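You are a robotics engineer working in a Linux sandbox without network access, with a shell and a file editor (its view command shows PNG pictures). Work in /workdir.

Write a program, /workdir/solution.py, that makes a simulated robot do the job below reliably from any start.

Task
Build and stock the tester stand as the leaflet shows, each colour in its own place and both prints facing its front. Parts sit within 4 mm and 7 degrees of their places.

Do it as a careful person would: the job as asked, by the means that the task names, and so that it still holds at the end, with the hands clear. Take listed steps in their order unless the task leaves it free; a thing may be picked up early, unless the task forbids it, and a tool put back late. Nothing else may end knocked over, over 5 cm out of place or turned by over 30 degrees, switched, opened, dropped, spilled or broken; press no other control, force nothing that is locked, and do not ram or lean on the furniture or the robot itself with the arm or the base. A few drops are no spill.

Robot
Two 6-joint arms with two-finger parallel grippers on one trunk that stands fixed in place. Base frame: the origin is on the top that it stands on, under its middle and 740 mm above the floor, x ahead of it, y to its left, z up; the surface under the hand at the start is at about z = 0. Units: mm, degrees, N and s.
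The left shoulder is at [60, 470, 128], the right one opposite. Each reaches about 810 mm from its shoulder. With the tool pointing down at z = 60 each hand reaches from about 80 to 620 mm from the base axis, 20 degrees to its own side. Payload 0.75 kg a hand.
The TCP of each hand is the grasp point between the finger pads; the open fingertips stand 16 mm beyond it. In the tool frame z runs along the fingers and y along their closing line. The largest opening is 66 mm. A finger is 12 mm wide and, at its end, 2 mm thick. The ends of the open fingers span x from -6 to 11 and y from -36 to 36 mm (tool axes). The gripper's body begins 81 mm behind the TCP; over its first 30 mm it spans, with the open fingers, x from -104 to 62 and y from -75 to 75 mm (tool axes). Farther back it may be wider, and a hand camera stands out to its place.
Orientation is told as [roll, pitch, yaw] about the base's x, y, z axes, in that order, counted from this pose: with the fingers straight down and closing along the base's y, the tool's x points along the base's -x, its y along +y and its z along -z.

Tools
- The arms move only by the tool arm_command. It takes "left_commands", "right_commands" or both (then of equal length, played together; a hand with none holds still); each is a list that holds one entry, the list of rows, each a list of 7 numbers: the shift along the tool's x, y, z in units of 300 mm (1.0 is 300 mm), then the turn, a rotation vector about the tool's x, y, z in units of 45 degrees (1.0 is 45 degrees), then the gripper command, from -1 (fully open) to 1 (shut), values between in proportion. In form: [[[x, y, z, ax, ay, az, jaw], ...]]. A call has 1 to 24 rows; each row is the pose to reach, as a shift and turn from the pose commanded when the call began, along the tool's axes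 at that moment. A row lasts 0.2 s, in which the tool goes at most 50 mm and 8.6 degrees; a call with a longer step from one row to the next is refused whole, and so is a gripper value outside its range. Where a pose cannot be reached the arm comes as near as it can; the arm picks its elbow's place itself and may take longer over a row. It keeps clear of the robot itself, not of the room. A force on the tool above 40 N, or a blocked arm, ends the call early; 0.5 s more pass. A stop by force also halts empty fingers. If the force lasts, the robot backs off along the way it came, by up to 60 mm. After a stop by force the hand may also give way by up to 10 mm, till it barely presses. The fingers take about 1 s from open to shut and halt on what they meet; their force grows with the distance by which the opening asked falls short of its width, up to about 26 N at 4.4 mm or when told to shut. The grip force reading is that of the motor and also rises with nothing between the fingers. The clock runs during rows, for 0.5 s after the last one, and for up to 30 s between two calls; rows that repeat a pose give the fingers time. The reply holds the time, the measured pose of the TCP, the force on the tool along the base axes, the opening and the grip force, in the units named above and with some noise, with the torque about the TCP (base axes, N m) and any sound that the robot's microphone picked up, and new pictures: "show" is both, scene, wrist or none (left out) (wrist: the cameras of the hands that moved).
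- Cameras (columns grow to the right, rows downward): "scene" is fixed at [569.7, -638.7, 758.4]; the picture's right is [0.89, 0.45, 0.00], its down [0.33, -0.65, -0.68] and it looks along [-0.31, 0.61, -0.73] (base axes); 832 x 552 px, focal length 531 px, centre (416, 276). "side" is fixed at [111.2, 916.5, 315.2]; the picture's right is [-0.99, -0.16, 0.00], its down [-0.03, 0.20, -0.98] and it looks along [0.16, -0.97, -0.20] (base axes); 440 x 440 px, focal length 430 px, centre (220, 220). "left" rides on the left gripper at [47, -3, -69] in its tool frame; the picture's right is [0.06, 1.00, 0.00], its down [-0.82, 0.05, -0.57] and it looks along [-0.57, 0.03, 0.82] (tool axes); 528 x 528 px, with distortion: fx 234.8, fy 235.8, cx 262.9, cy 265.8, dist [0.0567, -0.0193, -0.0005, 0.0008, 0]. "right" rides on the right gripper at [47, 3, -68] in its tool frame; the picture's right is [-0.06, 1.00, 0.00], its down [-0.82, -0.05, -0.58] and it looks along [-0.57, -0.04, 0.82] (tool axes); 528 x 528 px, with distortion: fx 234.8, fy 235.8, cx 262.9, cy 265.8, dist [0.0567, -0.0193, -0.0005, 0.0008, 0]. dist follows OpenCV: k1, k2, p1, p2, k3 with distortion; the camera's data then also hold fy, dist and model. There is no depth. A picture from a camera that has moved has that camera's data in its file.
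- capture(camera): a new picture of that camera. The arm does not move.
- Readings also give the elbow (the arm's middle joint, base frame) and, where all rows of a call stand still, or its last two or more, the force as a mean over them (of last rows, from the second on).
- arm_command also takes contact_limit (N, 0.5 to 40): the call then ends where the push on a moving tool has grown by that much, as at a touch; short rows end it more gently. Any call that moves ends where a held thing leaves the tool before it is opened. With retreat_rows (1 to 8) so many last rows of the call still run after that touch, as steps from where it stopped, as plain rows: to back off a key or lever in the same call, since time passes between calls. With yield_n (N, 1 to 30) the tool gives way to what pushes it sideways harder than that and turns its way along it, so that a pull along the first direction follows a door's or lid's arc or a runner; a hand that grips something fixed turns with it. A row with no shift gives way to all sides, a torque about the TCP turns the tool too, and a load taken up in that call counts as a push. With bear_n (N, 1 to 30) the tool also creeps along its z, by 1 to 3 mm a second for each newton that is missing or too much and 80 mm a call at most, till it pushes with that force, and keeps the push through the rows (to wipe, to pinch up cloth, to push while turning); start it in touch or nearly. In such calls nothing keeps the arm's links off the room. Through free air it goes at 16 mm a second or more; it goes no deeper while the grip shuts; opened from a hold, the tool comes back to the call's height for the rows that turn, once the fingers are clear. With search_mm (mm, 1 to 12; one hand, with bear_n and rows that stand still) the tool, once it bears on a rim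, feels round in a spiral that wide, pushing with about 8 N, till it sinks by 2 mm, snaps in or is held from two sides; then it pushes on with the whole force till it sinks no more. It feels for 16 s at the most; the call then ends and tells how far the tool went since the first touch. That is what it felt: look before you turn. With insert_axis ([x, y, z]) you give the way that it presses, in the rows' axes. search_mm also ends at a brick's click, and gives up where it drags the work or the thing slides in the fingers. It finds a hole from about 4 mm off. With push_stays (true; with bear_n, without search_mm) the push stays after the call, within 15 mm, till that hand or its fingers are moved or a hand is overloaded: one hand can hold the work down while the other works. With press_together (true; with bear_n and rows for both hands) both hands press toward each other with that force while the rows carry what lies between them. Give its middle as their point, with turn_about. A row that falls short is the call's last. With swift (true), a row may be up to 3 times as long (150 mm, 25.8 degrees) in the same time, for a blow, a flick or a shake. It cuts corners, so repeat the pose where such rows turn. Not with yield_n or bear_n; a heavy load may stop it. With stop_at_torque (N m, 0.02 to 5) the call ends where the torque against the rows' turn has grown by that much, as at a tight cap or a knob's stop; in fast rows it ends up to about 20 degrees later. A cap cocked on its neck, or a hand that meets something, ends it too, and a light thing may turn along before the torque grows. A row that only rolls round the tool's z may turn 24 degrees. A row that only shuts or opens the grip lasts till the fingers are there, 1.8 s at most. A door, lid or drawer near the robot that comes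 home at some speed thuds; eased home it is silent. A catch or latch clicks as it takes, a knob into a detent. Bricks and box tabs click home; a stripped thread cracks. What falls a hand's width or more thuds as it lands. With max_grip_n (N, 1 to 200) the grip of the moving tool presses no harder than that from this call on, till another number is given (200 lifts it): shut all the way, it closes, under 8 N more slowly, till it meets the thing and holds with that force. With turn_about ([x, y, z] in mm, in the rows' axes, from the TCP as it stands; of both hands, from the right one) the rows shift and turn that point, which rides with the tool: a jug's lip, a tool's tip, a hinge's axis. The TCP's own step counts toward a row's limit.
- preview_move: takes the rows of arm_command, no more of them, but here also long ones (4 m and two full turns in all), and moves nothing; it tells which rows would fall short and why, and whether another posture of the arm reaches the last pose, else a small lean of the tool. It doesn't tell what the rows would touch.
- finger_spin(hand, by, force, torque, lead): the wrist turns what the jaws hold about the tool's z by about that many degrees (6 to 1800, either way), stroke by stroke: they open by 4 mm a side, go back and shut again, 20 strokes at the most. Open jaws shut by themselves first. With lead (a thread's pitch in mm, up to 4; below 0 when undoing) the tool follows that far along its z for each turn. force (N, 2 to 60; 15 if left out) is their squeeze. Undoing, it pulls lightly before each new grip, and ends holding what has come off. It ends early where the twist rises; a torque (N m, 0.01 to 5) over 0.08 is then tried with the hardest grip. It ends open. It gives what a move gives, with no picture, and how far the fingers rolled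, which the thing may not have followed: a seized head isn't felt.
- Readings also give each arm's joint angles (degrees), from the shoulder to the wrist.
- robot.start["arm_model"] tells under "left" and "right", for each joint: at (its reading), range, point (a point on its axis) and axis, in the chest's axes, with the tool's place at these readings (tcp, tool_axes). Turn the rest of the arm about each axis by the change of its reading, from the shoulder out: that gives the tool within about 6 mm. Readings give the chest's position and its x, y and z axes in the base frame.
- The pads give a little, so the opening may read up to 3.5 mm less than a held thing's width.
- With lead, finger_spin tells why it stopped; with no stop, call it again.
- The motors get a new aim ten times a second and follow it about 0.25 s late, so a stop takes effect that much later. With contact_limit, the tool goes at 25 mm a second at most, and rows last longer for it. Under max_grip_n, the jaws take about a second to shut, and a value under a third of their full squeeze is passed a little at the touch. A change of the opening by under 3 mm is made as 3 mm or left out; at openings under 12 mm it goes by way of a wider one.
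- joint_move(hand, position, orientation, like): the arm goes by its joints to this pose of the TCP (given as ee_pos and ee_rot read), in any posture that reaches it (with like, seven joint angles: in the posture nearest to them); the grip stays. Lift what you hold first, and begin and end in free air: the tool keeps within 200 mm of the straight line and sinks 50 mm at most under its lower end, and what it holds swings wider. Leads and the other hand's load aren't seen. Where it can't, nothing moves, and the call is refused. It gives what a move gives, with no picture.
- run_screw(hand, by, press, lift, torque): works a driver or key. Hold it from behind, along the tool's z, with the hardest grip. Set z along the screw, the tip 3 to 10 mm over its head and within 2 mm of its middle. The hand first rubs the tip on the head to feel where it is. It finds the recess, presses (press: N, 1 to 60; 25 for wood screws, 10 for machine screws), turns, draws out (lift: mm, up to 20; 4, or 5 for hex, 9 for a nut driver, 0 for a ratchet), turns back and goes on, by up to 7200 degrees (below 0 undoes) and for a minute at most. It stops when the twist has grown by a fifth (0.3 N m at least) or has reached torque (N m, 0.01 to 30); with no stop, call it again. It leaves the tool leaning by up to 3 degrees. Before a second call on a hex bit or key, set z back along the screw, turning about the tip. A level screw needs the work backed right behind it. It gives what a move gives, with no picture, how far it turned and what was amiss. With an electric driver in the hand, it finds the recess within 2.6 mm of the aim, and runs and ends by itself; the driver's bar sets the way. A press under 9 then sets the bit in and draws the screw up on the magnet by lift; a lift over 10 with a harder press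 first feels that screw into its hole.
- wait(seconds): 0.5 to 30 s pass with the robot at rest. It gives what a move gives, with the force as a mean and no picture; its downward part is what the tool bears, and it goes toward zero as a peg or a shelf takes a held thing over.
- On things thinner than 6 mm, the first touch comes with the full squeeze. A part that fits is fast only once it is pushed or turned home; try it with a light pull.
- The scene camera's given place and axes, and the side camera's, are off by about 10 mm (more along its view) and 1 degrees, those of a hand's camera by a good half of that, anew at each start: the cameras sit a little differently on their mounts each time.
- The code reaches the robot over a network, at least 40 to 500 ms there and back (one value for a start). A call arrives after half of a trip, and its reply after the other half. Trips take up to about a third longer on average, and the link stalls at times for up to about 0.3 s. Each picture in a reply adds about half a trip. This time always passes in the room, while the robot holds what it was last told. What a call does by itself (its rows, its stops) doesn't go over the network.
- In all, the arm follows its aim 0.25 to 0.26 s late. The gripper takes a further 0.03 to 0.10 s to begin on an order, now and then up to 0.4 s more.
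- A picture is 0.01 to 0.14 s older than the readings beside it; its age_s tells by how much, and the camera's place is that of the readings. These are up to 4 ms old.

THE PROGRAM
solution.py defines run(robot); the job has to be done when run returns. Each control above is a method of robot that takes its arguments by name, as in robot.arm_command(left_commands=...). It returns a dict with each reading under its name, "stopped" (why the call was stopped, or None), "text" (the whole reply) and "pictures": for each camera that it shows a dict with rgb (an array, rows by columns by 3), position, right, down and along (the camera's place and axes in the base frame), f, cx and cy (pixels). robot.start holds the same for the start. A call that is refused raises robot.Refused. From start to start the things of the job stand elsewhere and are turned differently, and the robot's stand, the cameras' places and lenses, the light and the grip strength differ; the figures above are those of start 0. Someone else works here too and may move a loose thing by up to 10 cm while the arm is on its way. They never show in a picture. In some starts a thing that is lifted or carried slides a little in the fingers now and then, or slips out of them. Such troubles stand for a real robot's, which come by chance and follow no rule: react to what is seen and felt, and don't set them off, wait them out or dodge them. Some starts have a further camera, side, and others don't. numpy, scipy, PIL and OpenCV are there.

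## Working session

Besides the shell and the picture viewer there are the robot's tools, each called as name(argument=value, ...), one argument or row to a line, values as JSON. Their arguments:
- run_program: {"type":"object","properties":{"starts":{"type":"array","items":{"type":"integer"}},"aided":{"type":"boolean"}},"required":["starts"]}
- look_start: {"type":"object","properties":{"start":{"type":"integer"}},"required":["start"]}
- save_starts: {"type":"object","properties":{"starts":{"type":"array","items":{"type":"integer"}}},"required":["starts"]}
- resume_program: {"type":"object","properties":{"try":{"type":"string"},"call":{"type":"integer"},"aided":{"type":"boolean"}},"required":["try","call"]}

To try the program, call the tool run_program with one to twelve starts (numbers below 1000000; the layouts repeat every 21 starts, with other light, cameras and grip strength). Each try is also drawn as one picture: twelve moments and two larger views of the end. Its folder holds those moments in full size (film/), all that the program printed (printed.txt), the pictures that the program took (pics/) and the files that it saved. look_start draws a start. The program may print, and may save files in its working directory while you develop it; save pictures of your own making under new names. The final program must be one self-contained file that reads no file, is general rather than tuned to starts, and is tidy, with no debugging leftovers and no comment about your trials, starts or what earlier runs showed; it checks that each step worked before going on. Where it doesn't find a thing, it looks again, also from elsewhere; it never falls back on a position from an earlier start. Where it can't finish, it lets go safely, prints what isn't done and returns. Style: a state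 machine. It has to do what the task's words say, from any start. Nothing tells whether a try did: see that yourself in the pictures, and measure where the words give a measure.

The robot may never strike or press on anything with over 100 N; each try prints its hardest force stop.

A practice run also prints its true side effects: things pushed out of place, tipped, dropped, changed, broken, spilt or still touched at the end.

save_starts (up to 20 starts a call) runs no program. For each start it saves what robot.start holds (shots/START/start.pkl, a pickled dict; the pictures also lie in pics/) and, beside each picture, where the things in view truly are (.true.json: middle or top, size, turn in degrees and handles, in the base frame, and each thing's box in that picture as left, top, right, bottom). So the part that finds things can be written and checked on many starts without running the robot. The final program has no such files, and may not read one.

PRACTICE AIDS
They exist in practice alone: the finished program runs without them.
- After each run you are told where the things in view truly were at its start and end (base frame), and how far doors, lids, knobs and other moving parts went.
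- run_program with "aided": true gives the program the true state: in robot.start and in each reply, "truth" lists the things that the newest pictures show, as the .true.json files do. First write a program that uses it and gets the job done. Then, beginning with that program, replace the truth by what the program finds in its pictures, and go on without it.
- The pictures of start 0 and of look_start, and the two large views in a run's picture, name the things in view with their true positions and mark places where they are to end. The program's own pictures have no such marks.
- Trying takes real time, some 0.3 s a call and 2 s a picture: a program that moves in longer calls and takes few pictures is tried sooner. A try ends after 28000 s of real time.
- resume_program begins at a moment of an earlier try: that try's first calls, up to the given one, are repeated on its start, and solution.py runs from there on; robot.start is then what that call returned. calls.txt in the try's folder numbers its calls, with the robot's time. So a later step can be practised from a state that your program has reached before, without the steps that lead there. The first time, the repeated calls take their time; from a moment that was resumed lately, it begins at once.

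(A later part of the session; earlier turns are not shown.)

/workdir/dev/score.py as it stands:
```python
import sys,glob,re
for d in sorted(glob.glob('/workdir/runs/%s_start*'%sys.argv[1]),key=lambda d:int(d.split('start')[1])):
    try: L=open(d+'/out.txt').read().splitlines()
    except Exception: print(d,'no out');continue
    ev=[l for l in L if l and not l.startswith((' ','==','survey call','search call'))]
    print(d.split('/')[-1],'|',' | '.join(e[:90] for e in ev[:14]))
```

```bash
cd /workdir && python dev/score.py 038 && cat runs/038_start149/out.txt | cut -c1-220 | head -80
```

```text
038_start148 | The tester stand is built and stocked.
038_start149 | survey: not found yet: beige lipstick | survey: not found yet: beige lipstick | survey: not found yet: beige lipstick | survey: not found yet: beige lipstick | survey: not found yet: beige lipstick | survey: not found yet: beige lipstick | survey: not found yet: beige lipstick | survey: not found yet: beige lipstick | survey: not found yet: beige lipstick | survey: not found yet: beige lipstick | survey: not found yet: beige lipstick | Not done: first side panel, second side panel, lipstick deck, beige lipstick, pink lipstic
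038_start150 | approach: the yellow balm pot is not where it was | insert: the header card has not found its slot | The tester stand is built and stocked.
038_start151 | The tester stand is built and stocked.
038_start152 | approach: the blue balm pot is not where it was | The tester stand is built and stocked.
038_start153 | The tester stand is built and stocked.
038_start154 | align: the right arm was stopped: stopped in row 5 (right hand): the held thing left the t | The tester stand is built and stocked.
038_start155 | The tester stand is built and stocked.
038_start156 | The tester stand is built and stocked.
038_start157 | The tester stand is built and stocked.
038_start158 | approach: the green balm pot is not where it was | carry: the left arm was stopped: stopped in row 7 (left hand): the held thing left the too | choose: no grip takes the front strip to its seat | choose: no grip takes the front strip to its seat | approach: the front strip is not where it was | grasp: the fingers have not closed on the front strip | choose: no grip takes the front strip to its seat | choose: no grip takes the front strip to its seat | approach: the front strip is not where it was | choose: no grip takes the front strip to its seat | grasp: the fingers have not closed on the front strip | choose: no grip takes the front strip to its seat | Not done: front strip.
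038_start159 | approach: the yellow balm pot is not where it was | The tester stand is built and stocked.
  cpu calibrate 36
  cpu survey 42
survey: not found yet: beige lipstick
  cpu survey 11
survey: not found yet: beige lipstick
  cpu survey 8
survey: not found yet: beige lipstick
  cpu survey 9
survey: not found yet: beige lipstick
  cpu survey 10
survey: not found yet: beige lipstick
  cpu survey 8
survey: not found yet: beige lipstick
  cpu survey 9
survey: not found yet: beige lipstick
survey: not found yet: beige lipstick
survey: not found yet: beige lipstick
survey: not found yet: beige lipstick
survey: not found yet: beige lipstick
Not done: first side panel, second side panel, lipstick deck, beige lipstick, pink lipstick, orange lipstick, red lipstick, purple lipstick, brown lipstick, green balm pot, yellow balm pot, blue balm pot, header card, fr
```

```bash
cd /workdir && wc -l runs/038_start158/out.txt && cat runs/038_start158/out.txt | cut -c1-200 | tail -70; wc dev/src/*
```

```text
271 runs/038_start158/out.txt
 plinth [-0.99 -0.02 -0.17  0.7   0.13 -0.2 ] 0.74 324
 plinth [ 1.2  -0.55 -0.45  0.27  0.27 -0.08] 0.72 491
 lost 4 (array([280.5, 276.1,  18. ]), array([-0., -1.,  0.])) []
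 lost 4 (array([262. , 295.7,  22. ]), array([0., 0., 1.])) []
  cpu search 9
search call 548 []
== front strip left cost 1.4 tilt 0 [-34.   0.  22.] seat call 548
 pre [ 8.88 -2.13  0.77  0.82] 0.45 59
 pre [-1.96 -0.87 -0.71  0.07] 0.34 60
approach: the front strip is not where it was
 lost 4 None []
 plinth [-1.33  1.05 -0.67  0.63  0.19  0.03] 0.61 432
 plinth [ 0.05 -0.63  0.12  0.43  0.14  0.16] 0.74 321
 plinth [ 0.61  0.41 -0.07  0.72  0.06 -0.08] 0.71 295
 plinth [ 0.34 -0.41  0.17  0.07 -0.07  0.08] 0.70 462
 seated [-0.    0.07  0.09 -0.39  0.01 -0.01] 0.10 63
 lost 4 None []
 lost 4 (array([275.8, 249.9,  19.2]), array([-0.01, -0.96,  0.28])) []
 lost 4 (array([264.8, 295.9,  22. ]), array([0., 0., 1.])) []
  cpu search 11
search call 606 []
== front strip left cost 1.4 tilt 0 [-34.   0.  22.] seat call 606
 pre [ 4.96 -1.68 -0.11  0.24] 0.73 24
 pre [ 0.01  0.1  -0.01  0.03] 0.44 23
 pre [-0.5   0.61  0.12  0.06] 0.47 23
grasp: the fingers have not closed on the front strip
 lost 4 (array([284.7, 306.9,  23.9]), array([-0.  ,  0.96, -0.28])) []
search call 627 []
choose: no grip takes the front strip to its seat
 lost 4 (array([284.3, 301. ,  18. ]), array([ 0., -1.,  0.])) []
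search call 638 []
choose: no grip takes the front strip to its seat
 lost 4 (array([261.8, 299.5,  22. ]), array([0., 0., 1.])) []
search call 649 []
== front strip left cost 2.0 tilt 10 [34.  0. 22.] seat call 649
 pre [-2.91 -2.33 -0.14 -0.37] 0.48 34
 pre [-0.04 -0.54  0.    0.16] 0.46 40
 pre [ 0.91 -1.    0.28 -0.04] 0.32 40
approach: the front strip is not where it was
 lost 4 None []
 plinth [-0.41 -0.41 -0.02  0.38  0.07 -0.03] 0.73 333
 plinth [ 0.63  0.17  0.03  0.04 -0.04 -0.05] 0.71 396
 seated [ 0.   -0.18 -0.53  1.01 -0.11  0.05] 0.08 62
 plinth [-0.74  0.19 -0.15  0.06  0.09 -0.02] 0.71 454
 plinth [-0.08  0.39  0.01  0.77  0.16 -0.05] 0.68 301
 lost 4 None []
 lost 4 (array([292.2, 167.7,  40. ]), array([0., 0., 1.])) []
  cpu search 10
search call 698 []
choose: no grip takes the front strip to its seat
 lost 4 (array([260. , 295.6,  22. ]), array([0., 0., 1.])) []
search call 708 []
== front strip left cost 6.4 tilt 0 [34.  0. 22.] seat call 708
 pre [ 0.07 -1.82 -0.37 -0.02] 0.55 33
 pre [-1.63  0.12  1.18 -0.21] 0.49 33
 pre [-0.1   0.42 -0.    0.22] 0.57 36
grasp: the fingers have not closed on the front strip
 lost 4 None []
 plinth [ 0.   -0.71  0.33  0.32  0.06  0.03] 0.74 436
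 plinth [-0.24  0.29 -1.    0.82  0.67 -0.3 ] 0.68 354
 plinth [ 0.91 -0.21 -0.31 -0.01 -0.06  0.39] 0.68 401
 seated [-0.   -0.14 -0.4   0.82 -0.07  0.04] 0.08 62
 plinth [-0.05 -0.26 -0.68  0.54  0.18 -0.19] 0.71 318
 lost 4 None []
 lost 4 (array([214.2, 173.1,  40. ]), array([-0.,  0., -1.])) []
 lost 4 (array([236.8,  96.6,  80. ]), array([0., 0., 1.])) []
  cpu search 18
search call 768 []
choose: no grip takes the front strip to its seat
Not done: front strip.
   172    734   5760 dev/src/10_geometry.py
    78    569   4361 dev/src/20_chain.py
   210   1209  10844 dev/src/30_arm.py
   275   1910  14734 dev/src/40_view.py
   127    800   6358 dev/src/45_room.py
   360   2478  18204 dev/src/50_parts.py
   118    751   6161 dev/src/60_find.py
   203   1351  10848 dev/src/65_survey.py
   182   1188   9957 dev/src/67_fallen.py
   195   1146  10282 dev/src/70_cell.py
   282   1831  14228 dev/src/80_transfer.py
   457   2414  22227 dev/src/90_job.py
  2659  16381 133964 total
```

```bash
cd /workdir && cat dev/src/60_find.py dev/src/65_survey.py
```

```text
# ---------------------------------------------------------------- finding things

def best_placements(evidence, grid, inside, yaws, count):
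    """Slides a shape over a map of evidence for and against it; `inside` weighs points of the shape's frame."""
    cell = grid[0, 1, 0] - grid[0, 0, 0]
    reach = int(160 / cell) * cell
    around = ground_grid((-reach, reach + 1), (-reach, reach + 1), 0, cell)
    shapes = (inside(apply(turn(z=-yaw), around)).astype(np.float32) for yaw in yaws)
    scores = np.array([cv2.filter2D(evidence.astype(np.float32), -1, shape, borderType=cv2.BORDER_CONSTANT)
                       for shape in shapes])
    found = []
    for _ in range(count):
        k, row, column = np.unravel_index(scores.argmax(), scores.shape)
        found.append(planar(*grid[row, column, :2], yaws[k]))
        near = abs((yaws - yaws[k] + 90) % 180 - 90) < 25
        scores[near[:, None, None] & (norm(grid - grid[row, column]) < 35)] = -np.inf
    return found


def rectangle(width, depth, border):
    def inside(points):
        excess = np.maximum(abs(points[..., 0]) - width / 2, abs(points[..., 1]) - depth / 2)
        return np.where(excess < 0, 1.0, np.where(excess < border, -1.0, 0.0))
    return inside


def leeway(camera, place, mm, degrees, slack):
    """The covariance of a thing that stands on the table, seen by a camera whose own pose is a little off."""
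    level = moved(spread((mm, mm, 0.01), (0.01, 0.01, degrees)), pose(place[:3, :3].T))
    return level + moved(spread(*slack), inv(place) @ camera)


def find_plinth(view, occluders=()):
    """Searches the whole view for the plinth, though the hand may be tilted well off its reading."""
    grid = ground_grid((20, 560), (-280, 320), PLINTH_TOP, 4)
    wrist = apply(view.arm.tool(view.q), (0, 0, -view.arm.chain.hand))
    for roll, pitch in sorted(itertools.product((0, -5, 5, -10, 10), repeat=2), key=norm)[:13]:
        camera = shift(*wrist) @ turn(roll, pitch) @ shift(*-wrist) @ view.camera
        colours, valid = view.colours_at(grid, camera)
        ratio = (colours + 2) / view.table
        whiteness = np.minimum(np.log(ratio[..., 2] / ratio[..., 0]) - 0.25, ratio[..., 1] - 0.7)
        evidence = np.clip(whiteness * 8, -1, 1) * valid
        matches = []
        for guess in best_placements(evidence, grid, rectangle(232, 154, 20), np.arange(0, 180, 5), 2):
            covariance = leeway(camera, guess, 15, 6, (10, 5))
            rough = match_edges(view, camera, plinth_outline, guess, covariance, (30, 20, 14, 9, 6), occluders).place
            for flip in (turn(), turn(z=180)):
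                matches.append(match_edges(view, camera, plinth_edges, guess @ flip, moved(covariance, flip),
                                           (10, 7, 5, 3, 2, 2), occluders, start=rough @ flip))
        best = max(matches, key=lambda match: match.support * min(match.count, 250))
        if best.support > 0.88 and best.count > 150:
            best.place = view.camera @ inv(camera) @ best.place
            return best
    return None


def find_in_hand(view, arm, has_touched):
    """How the held part sits in the hand.

    It may have slid down, or turned round the pads at a touch; a card also by its own weight.
    """
    part, mount, pads = arm.held, arm.mount(), apply(arm.grip, PINCH)
    is_card = isinstance(part.kind, Card)
    if is_card:
        view.unmask_bright()

    def fit(slide, pivot):
        grip = shift(z=slide) @ arm.grip @ shift(*PINCH) @ turn(y=pivot) @ shift(*-PINCH)
        covariance = (moved(spread((0.7, 0.15, 0.7), (0.5, 1.5 if pivot else 0.5, 0.4)), grip @ shift(*PINCH))
                      + moved(spread(0.15, 0.1), grip @ mount) + spread((0, 0, 0 if pivot else 1), 0))
        return match_edges(view, mount, part.edges, inv(grip), covariance, (4, 3, 2))

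    def merit(match):
        rise = (apply(arm.grip @ match.place, pads) - pads)[2]
        pivot = norm(untwist(arm.grip @ match.place)[3:]) / DEG
        return match.clarity - 0.004 * abs(rise) - 0.03 * max(rise - 2, 0) - 0.01 * pivot

    pivots = part.kind.pivots if has_touched or is_card else ()
    return max([fit(slide, 0) for slide in (0, -3, 3, 6, 9, 12)]
               + [fit(0, side * pivot) for pivot in pivots for side in (-1, 1)], key=merit)


def calibrate(arms, sightings, plinth):
    """Finds the arms' joint errors, their cameras' mounts and the plinth's place from views of the plinth.

    A sighting is a view, the plinth's pose in its camera's frame and the covariance of that pose.
    Returns the plinth's place and how badly each sighting fits, in standard deviations.
    """
    size = len(Arm.CALIBRATION_SPREAD)
    groups = []
    for index, arm in enumerate(arms):
        own = [k for k, sighting in enumerate(sightings) if sighting[0].arm is arm]
        if own:
            seen = np.array([sightings[k][1] for k in own])
            noise = [sightings[k][2] + moved(spread(0.25, 0.05), inv(sightings[k][1])) for k in own]
            readings = np.array([sightings[k][0].q for k in own])
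            groups.append((index, own, readings, seen, inv(np.linalg.cholesky(noise))))

    def misses(unknowns):
        result = np.zeros((len(sightings), 6))
        for index, own, q, seen, whiten in groups:
            calibration = unknowns[index * size:(index + 1) * size] * Arm.CALIBRATION_SPREAD
            cameras = arms[index].tool(q, calibration) @ arms[index].mount(calibration)
            result[own] = (whiten @ untwist(inv(cameras @ seen) @ planar(*unknowns[-3:]))[..., None])[..., 0]
        return result

    def residuals(unknowns):
        result = misses(unknowns)
        return np.r_[(result / (1 + (result ** 2).mean(1, keepdims=True) / 4) ** 0.25).ravel(), unknowns[:-3]]

    first = np.r_[np.concatenate([arm.calibration / Arm.CALIBRATION_SPREAD for arm in arms]),
                  plinth[:2, 3], yaw_of(plinth)]
    unknowns = least_squares(residuals, first, method="lm").x
    for index, arm in enumerate(arms):
        arm.calibration = unknowns[index * size:(index + 1) * size] * Arm.CALIBRATION_SPREAD
    return planar(*unknowns[-3:]), norm(misses(unknowns)) / np.sqrt(6)



# ---------------------------------------------------------------- finding the kit in several views

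TABLE = ((-70, 640), (-560, 430))
CLEAR = 0.44
LIPSTICK_TINTS = dict(beige=(-0.03, 0.05, 0.04), pink=(0.0, 0.42, 0.52), orange=(-0.43, 0.63, -0.33),
                      red=(-0.68, 1.0, 0.35), purple=(-0.52, 0.38, 0.92), brown=(-0.9, 0.2, 0.1))
POT_TINTS = dict(green=(-0.16, -0.62, -0.06), yellow=(0.0, -0.05, -0.58), blue=(-0.1, -0.58, 0.7))
DECK_TINT, RACK_TINT = (-0.14, 0.56, 0.54), (-0.18, -0.22, 0.38)
PRINT_TINT, PAPER_TINT, SHADE_TINT = (-0.35, 0.62, 0.48), (0.15, -0.17, 0.26), (-1.5, 0, 0.2)


def tint_distance(tints, reference):
    return norm((tints - reference) * [0.45, 1, 1])


def likeness(reference, width=0.18):
    return lambda tints: np.exp(-0.5 * (tint_distance(tints, reference) / width) ** 2)


def darkness(tints):
    return np.clip((-tints[..., 0] - 0.35) / 0.5, 0, 1)


def evidence_maps(views, grid, judges, occluders):
    """For each judge, what the views together say of each grid point, from 0 to 1; nearer views count for more."""
    totals, weights = np.zeros((len(judges),) + grid.shape[:-1]), np.full(grid.shape[:-1], 0.25)
    for view in views:
        distance = norm(grid - view.camera[:3, 3])
        near = distance < 600
        if near.any():
            tints, valid = view.tints_at(grid[near], occluders)
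            near[near] = valid
            worth = (300 / np.maximum(distance[near], 200)) ** 2
            totals[:, near] += worth * np.array([judge(tints[valid]) for judge in judges])
            weights[near] += worth
    return totals / weights


def spots(evidence, grid, radius, count, occluders):
    """The places of the most distinct round patches of evidence that lie clear of the solids."""
    cell = grid[0, 1, 0] - grid[0, 0, 0]
    smooth = cv2.GaussianBlur(evidence, (0, 0), 0.5 * radius / cell)
    circle = np.array([(np.cos(angle), np.sin(angle)) for angle in np.arange(12) * np.pi / 6])
    ring = np.round(2 * radius / cell * circle).astype(int)
    scores = smooth - np.sort([np.roll(smooth, step, (0, 1)) for step in ring], 0)[-4:].mean(0)
    for solid in occluders:
        scores[solid.distance(grid) < radius] = 0
    found = []
    while len(found) < count and scores.max() > 0.02:
        point = grid[np.unravel_index(scores.argmax(), scores.shape)]
        found.append(planar(*point[:2]))
        scores[norm(grid - point) < 2 * radius] = 0
    return found


def best_views(views, model, place, occluders, count):
    """The views that show most of the model's edges, and show them largest."""
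    def worth(view):
        camera = view.camera
        edges = visible_edges(model, camera, place, occluders)
        valid = view.colours_at(apply(place, edges[:, :3]), camera)[1] if len(edges) else np.zeros(0)
        share = valid.sum() / len(model(apply(inv(place), camera[:3, 3])))
        return (share > 0.4) * share ** 2 / max(norm(camera[:3, 3] - place[:3, 3]), 200)
    corners = apply(place, model(np.array([0, 0, 300.0]))[::7, :3])
    views = sorted(views,
                   key=lambda view: -view.colours_at(corners)[1].mean() / norm(view.camera[:3, 3] - place[:3, 3]))
    rated = sorted(((worth(view), view) for view in views[:2 * count + 2]), key=lambda pair: -pair[0])
    return [view for value, view in rated[:count] if value > 0.35 * rated[0][0]]


def fit_standing(views, model, guesses, mm, degrees, occluders, reaches=(8, 5, 3, 2)):
    """Fits a thing that stands level to the best of the views. Returns its place and how clearly it shows there."""
    def fit(view, guess, mm, degrees, reaches):
        return match_edges(view, view.camera, model, guess, leeway(view.camera, guess, mm, degrees, (1, 0.25)),
                           reaches, occluders)

    views = best_views(views, model, guesses[0], occluders, 4)
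    if not views:
        return guesses[0], 0.0
    height = guesses[0][2, 3]
    first = max((fit(view, guess, mm, degrees, reaches) for view in views[:2] for guess in guesses),
                key=lambda match: match.clarity)
    place = levelled(first.place, height)
    matches = [fit(view, place, 1.5, degrees / 3, (4, 3, 2)) for view in views]
    clarities = np.array([match.clarity for match in matches])
    mean = np.average([untwist(inv(place) @ match.place) for match in matches], 0, clarities ** 3 + 1e-9)
    return levelled(place @ twist(mean), height), clarities.mean()


def stocked_rack_edges(eye):
    members = [(Part(name, kind), RACK_PLACES[name]) for name, kind in RACK_KINDS.items()]
    edges = group_edges(eye, rack_edges(eye), members, RACK_KINDS.values())
    return edges[(edges[:, 2] > 18) | (edges[:, 9:12] == BLUISH).all(1)]


def clearest(fits):
    """The place of the clearest of these fits, if it is clear enough."""
    place, clarity = max(fits, key=lambda fit: fit[1], default=(None, 0))
    return place if clarity > CLEAR else None


def find_rack(views, occluders):
    grid = ground_grid(*TABLE, 16, 5)
    evidence = evidence_maps(views, grid, [likeness(RACK_TINT)], occluders)[0] - 0.15
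    guess = best_placements(evidence, grid, rectangle(220, 195, 20), np.arange(0, 180, 5), 1)[0]
    return clearest(fit_standing(views, stocked_rack_edges, [guess @ planar(x, 0, yaw) for x in (0, 12, -12)], 10, 4,
                                 occluders, (16, 10, 6, 3, 2)) for yaw in (0, 90, 180, 270))


def with_print_in_front(views, card, occluders):
    """The card's pose, turned round if need be so that its -y face is the printed one."""
    def redness(place):
        points = apply(place, [(x, -2, card.kind.height * share)
                               for x in range(-70, 71, 20) for share in (0.6, 0.75, 0.9)])
        facing = [view for view in views if apply(inv(place), view.camera[:3, 3])[1] < -60]
        samples = (view.tints_at(points, occluders) for view in facing)
        seen = [tints[valid, 1] for tints, valid in samples if valid.any()]
        return np.median(np.concatenate(seen)) if seen else PRINT_TINT[1] / 3
    return max((card.place, card.place @ turn(z=180)), key=redness)


def find_deck(views, occluders, area):
    grid = ground_grid(*area, REST_HEIGHT + 6, 4)
    evidence = evidence_maps(views, grid, [likeness(DECK_TINT)], occluders)[0] - 0.15
    guesses = best_placements(evidence, grid, rectangle(232, 56, 12), np.arange(0, 180, 3), 2)
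    return clearest(fit_standing(views, Part("deck", DECK).edges, [shift(z=REST_HEIGHT) @ guess],
                                 6, 3, occluders, (12, 8, 5, 3, 2)) for guess in guesses)


def find_stand(views, model, occluders, area):
    """Searches for the plinth with all that already stands on it."""
    grid = ground_grid(*area, PLINTH_TOP, 4)
    evidence = evidence_maps(views, grid, [likeness(PAPER_TINT, 0.25), likeness(DECK_TINT)], occluders).sum(0) - 0.3
    guesses = best_placements(evidence, grid, rectangle(232, 154, 20), np.arange(0, 180, 5), 3)
    return clearest(fit_standing(views, model, [guess @ planar(0, y, yaw) for y in (0, 14, -14)],
                                 12, 5, occluders, (20, 12, 7, 4, 2)) for guess in guesses for yaw in (0, 180))


def on_plan(xs, ys):
    """Where places of the plinth are drawn on the leaflet."""
    return apply(PLAN_ON_LEAFLET, [(x, y, 0) for x in xs for y in ys])


def find_leaflet(view):
    """Looks for the red bar amid grey paper that the leaflet's view from above shows."""
    shifts = ground_grid((380, 620), (-260, 260), 0, 3).reshape(-1, 1, 3)
    along = np.linspace(-100, 100, 9)
    bar, bar_valid = view.tints_at(shifts + on_plan(along, (ROW_Y - 19, ROW_Y + 19)))
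    margins = np.vstack([on_plan(along, (62, 75)), on_plan((-132, 132), (-50, 0, 20, 40)),
                         on_plan((-104, -34, 34, 104), (-25, -50))])
    paper, paper_valid = view.tints_at(shifts + margins)
    scores = ((likeness(PRINT_TINT, 0.3)(bar) * bar_valid).mean(1)
              * (likeness(PAPER_TINT, 0.25)(paper) * paper_valid).mean(1))
    pivot = shift(*on_plan([0], [0])[0])
    guesses = [shift(*shifts[scores.argmax(), 0]) @ pivot @ turn(z=yaw) @ inv(pivot) for yaw in (0, -3, 3, -6, 6)]
    matches = [match_edges(view, view.camera, leaflet_edges, guess, leeway(view.camera, guess, 8, 3, (1, 0.25)),
                           (6, 4, 3, 2, 2)) for guess in guesses]
    return max(matches, key=lambda match: match.clarity)


def read_colours(view, leaflet, xs, y, references):
    """The names of the colours drawn at these places of the plinth, or None if they are not plain to see."""
    seen = [view.tints_at(apply(leaflet, on_plan((x - 3, x, x + 3), (y - 3, y, y + 3)))) for x in xs]
    if not all(valid.all() for _, valid in seen):
        return None
    tints = np.array([np.median(tints, 0) for tints, _ in seen])
    distances = tint_distance(tints[:, None], np.array(list(references.values())))
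    rows, columns = linear_sum_assignment(distances)
    return [list(references)[column] for column in columns] if distances[rows, columns].max() < 0.45 else None


def find_pot(views, pot, occluders, area, levels=(0,)):
    grid = ground_grid(*area, max(levels) + 25, 4)
    evidence = evidence_maps(views, grid, [likeness(POT_TINTS[pot.colour])], occluders)[0]
    return clearest(fit_standing(views, pot.edges, [shift(z=level) @ guess], 5, 0.1, occluders)
                    for guess in spots(evidence, grid, 20, 2, occluders) for level in levels)


def lipstick_colour(views, place, occluders):
    """The name of the colour of the cap at this place, if it has one of the kit's."""
    points = apply(place, [(x, y, z) for x in (-3, 3) for y in (-3, 3) for z in (42, 52, 62, 70)])
    near = [view for view in views if norm(view.camera[:3, 3] - points[0]) < 500]
    seen = [tints[valid] for tints, valid in (view.tints_at(points, occluders) for view in near) if valid.any()]
    if not seen:
        return None
    distances = {name: tint_distance(np.median(np.vstack(seen), 0), tint) for name, tint in LIPSTICK_TINTS.items()}
    return min(distances, key=distances.get) if min(distances.values()) < 0.4 else None


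def find_lipstick(views, lipstick, occluders, area, level=0):
    """Looks for a dark foot under a cap of the right colour."""
    grid = ground_grid(*area, level + 7, 3)
    foot = evidence_maps(views, grid, [darkness], occluders)[0]
    cap = evidence_maps(views, grid + 55 * UP, [likeness(LIPSTICK_TINTS[lipstick.colour], 0.25)], occluders)[0]
    evidence = np.sqrt(cv2.GaussianBlur(foot, (0, 0), 2) * cap)
    for guess in spots(evidence, grid + 5 * UP, 11, 8, occluders):
        guesses = [guess @ planar(0, 0, yaw, level) for yaw in (0, 30, 60)]
        place, clarity = fit_standing(views, lipstick.edges, guesses, 5, 15, occluders)
        if clarity > CLEAR + 0.03 and lipstick_colour(views, place, occluders) == lipstick.colour:
            return place
    return None
```

```bash
cd /workdir && cat dev/src/90_job.py; ls runs/038_start149 | head; cat dev/off.py
```

```text
# ---------------------------------------------------------------- the job

class State(enum.Enum):
    CALIBRATE = enum.auto()
    READ_LEAFLET = enum.auto()
    SURVEY = enum.auto()
    CHOOSE = enum.auto()
    SEARCH = enum.auto()
    APPROACH = enum.auto()
    GRASP = enum.auto()
    CARRY = enum.auto()
    FIND_STAND = enum.auto()
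    ALIGN = enum.auto()
    INSERT = enum.auto()
    RELEASE = enum.auto()
    VERIFY = enum.auto()
    RECOVER = enum.auto()
    PUT_ASIDE = enum.auto()
    INSPECT = enum.auto()
    FINISH = enum.auto()
    END = enum.auto()


SURVEY_SPOTS = dict(right=[(400, -130), (440, -270), (420, -420), (280, -400), (260, -250),
                           (240, -90), (80, -110), (60, -270)],
                    left=[(70, 130), (210, 230), (340, 230), (400, 90)])
SEARCH_OFFSETS = ((0, 0), (-170, 0), (0, -170), (0, 170), (170, 0))
ALL_ROUND = np.array([0, 180, 90, 270, 45, 225, 135, 315])
# Where a part is aimed, from the middle of its opening, in each further attempt to put it in.
AIM_OFFSETS = ((0, 0), (0, 0), (3.5, 0), (-3.5, 0), (0, 3), (0, -3))
MOST_SETBACKS = 10


def area_around(point, radius):
    return tuple((max(low, middle - radius), min(high, middle + radius)) for (low, high), middle in zip(TABLE, point))


class Job:
    """The state machine: each state has a method of its name, which returns the next state."""

    def __init__(self, robot):
        self.robot, self.cell = robot, Cell(robot)
        self.views = []
        self.part = self.transfer = None
        self.is_grip_sure = True
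        self.setbacks = self.rounds = self.insertions = 0
        self.goal = self.mouth = None

    def run(self):
        state = State.CALIBRATE
        while state is not State.END:
            try:
                state = getattr(self, state.name.lower())()
            except (Setback, self.robot.Refused) as setback:
                print("%s: %s" % (state.name.lower().replace("_", " "), setback))
                state = self.after_setback(state)

    def after_setback(self, state):
        counter = self.part or self
        counter.setbacks += 1
        following = State.RECOVER if self.part else state
        return State.FINISH if following is state and counter.setbacks > MOST_SETBACKS else following

    # ------------------------------------------------------------ getting to know the scene

    def calibrate(self):
        for arm in self.cell.arms:
            arm.take_control()
        self.cell.find_mounts()
        self.views = self.cell.calibrate()
        return State.READ_LEAFLET

    def read_leaflet(self):
        """Finds the leaflet and reads from it which colour goes where."""
        cell = self.cell
        for x, y in ((500, -120), (500, -240), (500, 0), (470, 120), (470, -60), (530, -180)):
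            arm = cell.arms[y < 60]
            cell.park(cell.other(arm))
            view = cell.view_of(arm, (x, y, 50), (280, 320), attitudes((-20, 0, 20), (-25, -10)))
            match = view and find_leaflet(view)
            if match and match.clarity > 0.6:
                lipsticks = read_colours(view, match.place, LIPSTICK_X, ROW_Y, LIPSTICK_TINTS)
                pots = read_colours(view, match.place, POT_X, POT_Y, POT_TINTS)
                if lipsticks and pots:
                    cell.fixtures["leaflet"] = [solid.at(levelled(match.place)) for solid in LEAFLET_SOLIDS]
                    cell.parts = kit(lipsticks, pots)
                    self.views.append(view)
                    return State.SURVEY
        raise Setback("the leaflet is not to be read")

    def survey(self):
        """Looks over the table, from other sides in each further round, till all parts are found."""
        cell = self.cell
        yaw = (0, 50, -50, 100, -100)[self.rounds % 5]
        self.rounds += 1
        for arm in reversed(cell.arms):
            cell.park(cell.other(arm))
            for spot in SURVEY_SPOTS[arm.name]:
                for steps in ((0,), (-12, 0, 12), (-25, 0, 25)):
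                    view = cell.view_of(arm, (*spot, 0), (330,), attitudes(yaw + 1.5 * np.array(steps), steps, steps))
                    if view:
                        self.views.append(view)
                        break
        self.locate_parts()
        missing = [part.name for part in cell.parts if part.place is None]
        if missing:
            self.views = self.views[-30:]
            raise Setback("not found yet: " + ", ".join(missing))
        del cell.fixtures["unseen parts"]
        self.views = []
        self.order_panels()
        return State.CHOOSE

    def locate_parts(self):
        """Looks in the views so far for the parts whose places are not known yet."""
        cell, views = self.cell, self.views
        parts = [part for part in cell.parts if part.place is None]
        if any(part.name in RACK_PLACES for part in parts):
            self.locate_rack([part for part in parts if part.name in RACK_PLACES])
        for part in parts:
            if part.kind is DECK:
                part.place = find_deck(views, cell.occluders(), TABLE)
                if part.place is not None:
                    cell.fixtures["rest"] = [solid.at(part.place) for solid in REST_SOLIDS]
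        # The beige lipstick looks much like the table, so it is looked for when the others no longer mislead.
        for part in sorted(parts, key=lambda part: (part.kind is LIPSTICK, part.colour == "beige")):
            if part.kind in (POT, LIPSTICK):
                part.place = (find_pot if part.kind is POT else find_lipstick)(views, part, cell.occluders(), TABLE)

    def locate_rack(self, parts):
        cell = self.cell
        rack = find_rack(self.views, cell.occluders())
        if rack is not None:
            cell.fixtures["rack"] = [RACK_BLOCK.at(rack)]
            for part in parts:
                part.place = rack @ RACK_PLACES[part.name]
            for part in parts:
                if isinstance(part.kind, Card):
                    part.place = with_print_in_front(self.views, part, cell.occluders((part,)))
                part.home = part.place

    def order_panels(self):
        """The seat that is harder to reach is filled first, so that the other can serve as a halfway stop."""
        cell = self.cell
        first, second = cell.parts[:2]
        costs = [best_transfer(cell, first, first.place, cell.plinth @ part.seat).cost for part in (first, second)]
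        if costs[1] > costs[0]:
            first.seat, second.seat = second.seat, first.seat

    # ------------------------------------------------------------ taking a part

    def choose(self):
        """Takes on the leaflet's next step and plans how to do it."""
        self.transfer = None
        self.part = next((part for part in self.cell.parts if not part.is_seated), None)
        if self.part is None:
            return State.INSPECT
        if self.part.place is None:
            return State.SEARCH
        transfer = plan_transfer(self.cell, self.part)
        if transfer.arm is None:
            self.lose_track()
            raise Setback("no grip takes the %s to its seat" % self.part.name)
        self.part.tried_tools.append(self.part.place @ transfer.grip)
        self.transfer, self.insertions = transfer, 0
        return State.APPROACH

    def lose_track(self, point=None):
        part = self.part
        part.last_seen = (part.solids()[0].place[:3, 3] if point is None else point) * [1, 1, 0]
        part.place = part.socket = None

    def search(self):
        """Looks for a part that is not where it was: first near there and in its seat, then farther off."""
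        cell, part = self.cell, self.part
        yaws = ALL_ROUND + 37 * part.setbacks
        seat = part.solids(cell.plinth @ part.seat)[0].place[:3, 3]
        looks = [(self.look_around, part.last_seen + (*offset, 0)) for offset in SEARCH_OFFSETS]
        looks.insert(0 if norm(seat[:2] - part.last_seen[:2]) < 20 else 1, (self.look_at_seat, seat))
        for look, spot in looks:
            look(spot, yaws)
            if part.place is not None:
                del cell.fixtures["unseen parts"]
                return State.CHOOSE
        raise Setback("the %s is not to be found" % part.name)

    def look_at_seat(self, spot, yaws):
        distances = np.array([220, 280]) + self.part.kind.size / 2
        self.read_seat(self.cell.views_around(spot, 4, distances, yaws, (-40, -25)), self.part.seat, 2)

    def look_around(self, spot, yaws):
        """Notes the lost part's place if it is near this spot. One that has fallen is looked at again from above."""
        cell, part, size = self.cell, self.part, self.part.kind.size
        for _ in range(2):
            views = cell.views_around(spot, 4, np.array([240, 300]) + size / 2, yaws, (-10, 5))
            place = find_lost(views, part, cell.occluders((part,)), area_around(spot, 130 + size))
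            if place is None or place[2, 2] > 0.999 or norm(part.solids(place)[0].place[:2, 3] - spot[:2]) < 50:
                break
            spot = part.solids(place)[0].place[:3, 3]
        part.place = place

    def approach(self):
        """Brings the open fingers round the part, aiming anew by a picture at each stage."""
        cell, part = self.cell, self.part
        arm, hold, grip = self.transfer.arm, self.transfer.hold, self.transfer.grip
        cell.park(cell.other(arm))
        arm.opening = hold.taking
        cell.travel(arm, arm.joints(ready_pose(part.place, grip)))
        self.sight_part(3.0, (10, 7, 5, 3, 2, 2))
        for backing in (36 if part.kind is PANEL else 26, 5 if hold.is_shallow else 0):
            goal = part.place @ grip @ shift(z=-backing)
            arm.glide(goal)
            arm.settle(goal, PINCH, (1.2, 1.2, 2), 1.0, 5)
            moved_by = self.sight_part(1.0, (5, 3, 2, 2))
        if moved_by > 1.5:
            arm.settle(part.place @ grip @ shift(z=-backing), PINCH, (1.2, 1.2, 2), 1.0, 5)
        if hold.is_shallow:
            arm.touch_down(part.place @ grip)
        return State.GRASP

    def sight_part(self, slack, reaches):
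        """Checks in a new picture that the part is still there, and corrects its place. Returns by how much."""
        part, arm = self.part, self.transfer.arm
        view = arm.look()
        covariance = leeway(view.camera, part.place, slack, slack, (0.5, 0.2))
        if is_in_stand(self.cell, part.place):
            covariance += spread(0, (slack / 2, slack / 4, 0))
        # A part that lies, or is seen from low down, may mirror its surroundings and then shows other contrasts.
        for model in (part.edges, lambda eye: without_contrast(part.edges(eye))):
            match = match_edges(view, view.camera, model, part.place, covariance, reaches,
                                self.cell.obstacles(arm, (part,)))
            if match.clarity > CLEAR - 0.04:
                break
        else:
            self.lose_track()
            raise Setback("the %s is not where it was" % part.name)
        before, pinched = part.place, apply(self.transfer.grip, PINCH)
        part.place = levelled(match.place @ inv(before)) @ before
        part.place[:2, 3] += (apply(match.place, pinched) - apply(part.place, pinched))[:2]
        return norm(part.place[:2, 3] - before[:2, 3])

    def grasp(self):
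        part, arm, grip = self.part, self.transfer.arm, self.transfer.grip
        arm.set_opening(0, 7)
        if abs(arm.gap + 1.2 - self.transfer.hold.width) > 2.2:
            self.lose_track()
            raise Setback("the fingers have not closed on the %s" % part.name)
        # The pads centre the part between them, but do not shift it along their faces.
        miss = untwist(inv(part.place @ grip @ shift(*PINCH)) @ arm.tool() @ shift(*PINCH)) * [1, 0, 1, 0, 1, 0]
        arm.held, arm.width = part, self.transfer.hold.width
        arm.grip = grip @ shift(*PINCH) @ twist(miss) @ shift(*-PINCH)
        part.socket = None
        stands_true = part.place[2, 2] > 0.999 or isinstance(part.kind, Card)
        self.is_grip_sure = stands_true and not self.transfer.hold.is_shallow
        arm.glide(shift(z=lift_for(self.cell, part, part.place)) @ arm.tool(), is_free=False)
        return State.CARRY

    # ------------------------------------------------------------ putting it in

    def carry(self):
        cell, transfer, arm = self.cell, self.transfer, self.transfer.arm
        self.goal = self.mouth = transfer.goal if transfer.socket is None else cell.plinth @ transfer.socket
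        cell.travel(arm, arm.joints(hover_pose(self.part.kind, self.goal, arm.grip)))
        return State.INSERT if transfer.socket is None else State.ALIGN

    def find_stand(self):
        """Looks for the plinth where it has been moved to."""
        cell, arm = self.cell, self.transfer.arm
        try:
            cell.keep_off([block(500, 500, 0, 145 if self.part.kind is STRIP else 95).at(cell.plinth)])
            cell.park(arm)
            views = cell.views_around(cell.plinth[:3, 3], 3, (310, 360), ALL_ROUND + 37 * self.part.setbacks)
        finally:
            del cell.fixtures["unseen parts"]
        hidden = [solid for part in cell.parts if part.socket is None and part is not arm.held
                  for solid in part.solids()]
        place = find_stand(views, cell.stand_edges, hidden, area_around(cell.plinth[:3, 3], 300))
        if place is None:
            raise Setback("the plinth is not to be found")
        cell.move_plinth(place)
        cell.park(cell.other(arm))
        part, transfer = self.part, self.transfer
        sockets = [transfer.socket @ turn(z=angle) for angle in part.kind.symmetries]
        costs = [leaving_costs(cell, arm, part, cell.plinth @ socket, arm.grip[None], transfer.hold)[0]
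                 for socket in sockets]
        transfer.socket = sockets[np.argmin(costs)]
        return State.PUT_ASIDE if min(costs) > 20 and part.kind in (POT, LIPSTICK) else State.CARRY

    def align(self):
        """Brings the part just above its opening, aiming anew by a picture at each stage."""
        cell, part, arm = self.cell, self.part, self.transfer.arm
        for is_first in (True, False):
            view = arm.look()
            self.correct_grip(view)
            part.place = arm.held_place()
            if is_first or not part.kind.aside:
                plinth = cell.track_plinth(view)
            if plinth is None:
                part.setbacks += 1
                return State.FIND_STAND if part.setbacks <= MOST_SETBACKS else State.FINISH
            offset = shift(*AIM_OFFSETS[self.insertions % len(AIM_OFFSETS)])
            self.goal = plinth @ self.transfer.socket @ offset
            self.mouth = self.through_deck(view, plinth) @ offset if part.kind is LIPSTICK else self.goal
            foot = inv(arm.grip)[:3, 3]
            if isinstance(part.kind, Card):
                self.mouth, foot = card_pose(arm, self.goal, -4.5), leading_corner(arm)[1]
            entering = arm.joints(shift(z=part.kind.depth - 1) @ self.mouth @ arm.grip)
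            hover = arm.tool(arm.raised_by_shoulder(entering, foot, 8))
            if is_first:
                arm.glide(shift(z=max(8, arm.tool()[2, 3] - hover[2, 3])) @ hover)
                arm.glide(hover)
                arm.settle(hover, foot, (1.5, 1.5, 2), 0.8, 4)
            elif arm.settle(hover, foot, part.kind.tolerance, 0.45, 10, self.goal) > 6:
                raise Setback("the %s does not come to rest over its seat" % part.name)
        return State.INSERT

    def correct_grip(self, view):
        """Takes over what the picture shows of how the part sits between the pads."""
        arm = self.transfer.arm
        if self.is_grip_sure:
            arm.grip = slid_grip(view, arm, self.insertions > 0)
        else:
            arm.grip = measured_grip(view, arm)

    def through_deck(self, view, plinth):
        """The goal as the deck's hole has it; the deck has some play on its tabs."""
        deck = next(part for part in self.cell.parts if part.kind is DECK)
        others = [solid for part in self.cell.parts if part is not deck for solid in part.solids()]
        play = spread((1.0, 0.7, 0.5), (0.5, 0.3, 0.4))
        match = match_edges(view, view.camera, deck.edges, plinth @ deck.socket, play, (6, 4, 3, 2, 2), others)
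        place = match.place if match.clarity > CLEAR else plinth @ deck.socket
        nominal = min((deck.seat @ turn(z=angle) for angle in DECK.symmetries),
                      key=lambda seat: abs(seat - deck.socket).sum())
        return place @ inv(nominal) @ self.transfer.socket

    def insert(self):
        part, arm = self.part, self.transfer.arm
        if self.transfer.socket is None:
            self.correct_grip(arm.look())
            set_down(arm, self.goal @ arm.grip)
            return State.RELEASE
        self.insertions += 1
        left = sink(arm, self.goal, self.mouth)
        if left > part.kind.shortfall:
            raise Setback("the %s has stopped %.0f mm above its seat" % (part.name, left))
        return State.RELEASE

    def release(self):
        part, arm = self.part, self.transfer.arm
        arm.relax()
        part.place = self.goal.copy()
        if self.transfer.socket is None:
            part.place[:2, 3] = arm.held_place()[:2, 3]
        arm.held = None
        arm.set_opening(self.transfer.hold.leaving, 6)
        arm.glide(arm.tool() @ shift(z=-STAND_OFF), is_free=False)
        return State.CHOOSE if self.transfer.socket is None else State.VERIFY

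    def verify(self):
        self.check_seat(self.transfer.arm, self.transfer.socket)
        return State.CHOOSE

    def check_seat(self, arm, socket):
        """Makes sure by pictures that the part sits in its socket."""
        cell, part = self.cell, self.part
        self.transfer = None
        views = itertools.chain(cell.side_views(arm, part, 3), cell.side_views(cell.other(arm), part, 2))
        if not self.read_seat(views, socket):
            self.lose_track()
            raise Setback("the %s is not to be seen in its seat" % part.name)
        if part.socket is None:
            raise Setback("the %s does not sit right" % part.name)

    def read_seat(self, views, socket, needed=1):
        """Notes whether so many of the views show the part in this socket, or else where near it.

        Returns whether they show it at all.
        """
        cell, part = self.cell, self.part
        matches = []
        for match in filter(None, (seat_match(cell, view, part, socket) for view in views)):
            matches.append(match)
            if sum(map(sits_right, matches)) == needed:
                part.socket = socket @ levelled(match.place)
                part.place = cell.plinth @ part.socket
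                return True
            if len(matches) > 2:
                break
        if len(matches) < needed:
            return False
        part.socket, part.place = None, cell.plinth @ socket @ max(matches, key=lambda match: match.clarity).place
        return True

    # ------------------------------------------------------------ setbacks and the end

    def recover(self):
        """Gets the hands clear, and goes on from where things really are, unless that has failed too often."""
        part = self.part
        following = State.CHOOSE if self.transfer is None else self.withdraw()
        if part.place is None:
            height = min(2 * part.kind.size, 170)
            self.cell.keep_off([UNSEEN_PARTS[0], block(300, 300, 0, height, *part.last_seen[:2])])
        return following if part.setbacks <= MOST_SETBACKS else State.FINISH

    def withdraw(self):
        """Takes the hand back from where the setback came. Returns the state to go on with."""
        part, arm = self.part, self.transfer.arm
        if arm.holds():
            arm.relax()
            top = self.goal[2, 3] + part.kind.depth + 20 if self.goal is not None else 0
            arm.glide(shift(z=np.clip(top - arm.held_place()[2, 3], 5, 80)) @ arm.tool(), is_free=False)
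            return State.PUT_ASIDE if part.kind in (POT, LIPSTICK) and part.setbacks % 4 == 0 else State.CARRY
        if arm.held is not None:
            # It has dropped out a moment before the arm could stop, so a little way back toward where it came from.
            before, now = (part.solids(place)[0].place[:3, 3] for place in (part.place, arm.held_place()))
            arm.held = None
            self.lose_track(now + (before - now) * min(1, 60 / (norm(before - now) + 1e-9)))
        arm.set_opening(self.transfer.hold.leaving)
        backed = arm.tool() @ shift(z=-STAND_OFF)
        arm.glide(backed if arm.reaches(backed) else shift(z=30) @ arm.tool(), is_free=False)
        return State.CHOOSE

    def put_aside(self):
        """Leaves the part on the table, to take it up afresh."""
        leave_on_table(self.cell, self.transfer.arm)
        return State.CHOOSE

    def inspect(self):
        """Looks the whole stand over, in case a later step has disturbed an earlier one."""
        cell = self.cell
        yaws = yaw_of(cell.plinth) + np.array([60, 120, 90, 20, 160])
        views = cell.views_around(apply(cell.plinth, (0, 0, 50)), 2, (260, 310), yaws, (-40, -25))
        for part in cell.parts:
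            if not any(sits_right(seat_match(cell, view, part, part.socket)) for view in views):
                self.part = part
                nearest = min(cell.arms, key=lambda arm: norm(arm.chain.shoulder - part.place[:3, 3]))
                self.check_seat(nearest, part.socket)
        return State.FINISH

    def finish(self):
        """Sets down what is still held, takes the hands away and tells what is not done."""
        cell = self.cell
        for arm in cell.arms:
            for step in (leave_on_table, Cell.park):
                try:
                    step(cell, arm)
                except (Setback, self.robot.Refused) as setback:
                    print("finish: %s" % setback)
        undone = [part.name for part in cell.parts if not part.is_seated] if cell.parts else ["the whole stand"]
        print("Not done: %s." % ", ".join(undone) if undone else "The tester stand is built and stocked.")
        return State.END


def run(robot):
    Job(robot).run()
calls.txt
film
film.png
log.pkl
notes.pkl
out.txt
pics
printed.txt
solution.py
import sys,pickle,glob,json,time,types
sys.path.insert(0,'/workdir/dev')
exec(''.join(open(f).read() for f in sorted(glob.glob('/workdir/dev/src/*.py'))))
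from mont import mont
np.set_printoptions(suppress=True,linewidth=220,precision=2)
def load(d):
    log=pickle.load(open(d+'/log.pkl','rb'))
    fs={c:sorted(glob.glob(d+f"/pics/*_{c}.png"),key=lambda f:int(f.split("/")[-1].split("_")[0])) for c in('left','right','scene','side')}
    n={c:0 for c in fs}
    for o in log:
        for c,p in o.get('pictures',{}).items():
            p['file']=fs[c][n[c]];n[c]+=1
    return log
def mkarms(start): 
    r=types.SimpleNamespace(start=start);return [Arm(r,'left'),Arm(r,'right')]
def mkview(o,arm):
    p=dict(o['pictures'][arm.name])
    if 'rgb' not in p: p['rgb']=cv2.imread(p['file'])[:,:,::-1]
    arm.read(o);v=View(p,arm);v.file=p.get('file','');v.rgb=p['rgb'];return v
def draw(v,items=(),scale=1,gain=1.0,mask=False):
    im=cv2.convertScaleAbs(np.ascontiguousarray(v.rgb[:,:,::-1]),alpha=gain)
    if mask: im[cv2.morphologyEx(v.usable,cv2.MORPH_GRADIENT,np.ones((2,2),'u1'))>0]=(255,255,0)
    im=cv2.resize(im,None,fx=scale,fy=scale,interpolation=cv2.INTER_CUBIC)
    for model,place,*rest in items:
        cam=rest[0] if rest else v.camera
        e=model(apply(inv(place),cam[:3,3]))
        for u in v.project(apply(inv(cam)@place,e[:,:3])):
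            u=((u+.5)*scale-.5).round().astype(int)
            if 0<=u[0]<im.shape[1] and 0<=u[1]<im.shape[0]: im[u[1]:u[1]+1+(scale>1),u[0]:u[0]+1+(scale>1)]=(0,255,0)
    cv2.putText(im,getattr(v,'file','')[-13:-4],(3,14),0,0.5,(0,255,255),1)
    return im
def tw(T): return untwist(T)/np.repeat([1,DEG],3)
def mounted(start):
    arms=mkarms(start)
    for a in arms: a.rough_mount=find_mount(mkview(start,a))
    return arms
def truth(o,name): return [t for t in o['truth'] if t['name']==name]
class EndOfLog(Exception): pass
class Replay:
    Refused=RuntimeError
    def __init__(s,d,quiet=False): s.log=load(d);s.i=0;s.start=s._get(0);s.quiet=quiet
    def _get(s,i):
        o=dict(s.log[i]);o['pictures']={c:dict(p,rgb=cv2.imread(p['file'])[:,:,::-1]) for c,p in o['pictures'].items()};return o
    def __getattr__(s,name):
        def call(**kw):
            s.i+=1
            if s.i>=len(s.log): raise EndOfLog()
            if s.log[s.i]['call']!=name or s.log[s.i]['args'].get('show')!=kw.get('show'): raise EndOfLog('diverged at %d'%s.i)
            return s._get(s.i)
        return call
def calibrated(d):
    log=load(d);notes=pickle.load(open(d+'/notes.pkl','rb'));arms=mkarms(log[0]);n=[n for n in notes if n['kind']=='cal'][-1]
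    for a,c,m in zip(arms,n['cals'],n['mounts']): a.calibration=np.r_[c,np.zeros(21-len(c))];a.rough_mount=m
    return log,arms,n['plinth'],notes
def tagged(log,arms,*tags): return [mkview(o,a) for o in log if o['tag'] in tags for a in arms if a.name in o['pictures']]
def rectify(v,plane,xr,yr,s=5,cam=None,tick=10,gamma=1):
    cam=v.camera if cam is None else cam
    x,y=np.meshgrid(np.arange(xr[0],xr[1],1/s),np.arange(yr[1],yr[0],-1/s))
    u=v.project(apply(inv(cam)@plane,np.stack([x,y,0*x],-1))).astype('f4')
    im=cv2.remap(np.ascontiguousarray(v.rgb[:,:,::-1]),u,None,cv2.INTER_CUBIC);im=(255*(im/255.)**gamma).astype('u1')
    for a in range(-300,300,tick):
        if xr[0]<a<xr[1]:
            c=int(round((a-xr[0])*s));im[::6,c]=(0,255,0);cv2.putText(im,str(a),(c+1,10),0,.35,(0,255,255))
        if yr[0]<a<yr[1]:
            r=int(round((yr[1]-a)*s));im[r,::6]=(0,255,0);cv2.putText(im,str(a),(1,r-1),0,.35,(0,255,255))
    return im
XZ=turn(x=90);YZ=turn(z=90)@turn(x=90)

def kind_of(name):
    return PANEL if 'panel' in name else DECK if 'deck' in name else LIPSTICK if 'lipstick' in name else POT if 'pot' in name else HEADER if 'header' in name else STRIP
def part_of(name,place=None): return Part(name,kind_of(name),place,name.split()[0])
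def noted(d,*kinds):
    log,arms,pl,notes=calibrated(d);T=[n['T'] for n in notes if n['kind']=='T']
    for n in notes:
        if n['kind'] in kinds:
            a=arms[n['arm']=='right'];n['T']=T and T[0];n['run']=d
            yield n,(lambda a=a,n=n:mkview(log[n['at']],a)),a
def tplace(t): return planar(t['centre'][0],t['centre'][1],t['yaw'],t['foot_top_z'][0])
exec(open('/workdir/dev/truthy.py').read())
def surveyed(d,tags=('survey','leaflet','cal')):
    log,arms,pl,notes=calibrated(d)
    things=[t for o in log if o['tag'] in ('survey','leaflet','cal','start',None) for t in o.get('truth',[])]
    T=pl@inv(tplace([t for t in things if t['name']=='tester plinth'][0]))
    c=types.SimpleNamespace(plinth=pl);from_truth(c,things,T)
    c.T=T;c.leaflet=[t for t in things if t['name']=='leaflet'][:1];c.arms=arms
    return tagged(log,arms,*tags),c
def cell_of(d,index=0):
    log,arms,pl,notes=calibrated(d);c=Cell(types.SimpleNamespace(start=log[0]));c.arms=arms;c.plinth=pl
    m=[n for n in notes if n['kind']=='map'][index];c.parts=kit(list(LIPSTICK_TINTS),list(POT_TINTS))
    for p in c.parts: p.place=m['places'][p.name]
    first=[n for n in notes if n['kind']=='map'][0]['places']
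    del c.fixtures['unseen parts']
    v=[mkview(o,a) for o in log if o['tag']=='read_leaflet' for a in arms if a.name in o['pictures']][-1]
    c.fixtures['leaflet']=[s.at(levelled(find_leaflet(v).place)) for s in LEAFLET_SOLIDS]
    c.fixtures['rest']=[s.at(first['lipstick deck']) for s in REST_SOLIDS]
    c.fixtures['rack']=[RACK_BLOCK.at(first['first side panel']@inv(RACK_PLACES['first side panel']))]
    for a in arms: a.read(log[m['at']])
    return c,log,notes
def aims_of(log,a):
    """commanded joint aims after each call"""
    T=None;out={}
    for i,o in enumerate(log):
        k=o['args']
        if o['call']=='joint_move' and k['hand']==a.name:
            T=pose(Rotation.from_euler('xyz',k['orientation'],degrees=True).as_matrix()@TOOL_DOWN,k['position'])
        elif a.name+'_commands' in k:
            T=T@twist(np.array(k[a.name+'_commands'][0][-1][:6])*np.repeat([300,45*DEG],3))
            if o['stopped']: a.read(o);T=a.chain.forward(a.q)
        else: continue
        out[i]=a.chain.inverse(T)
    return out
```

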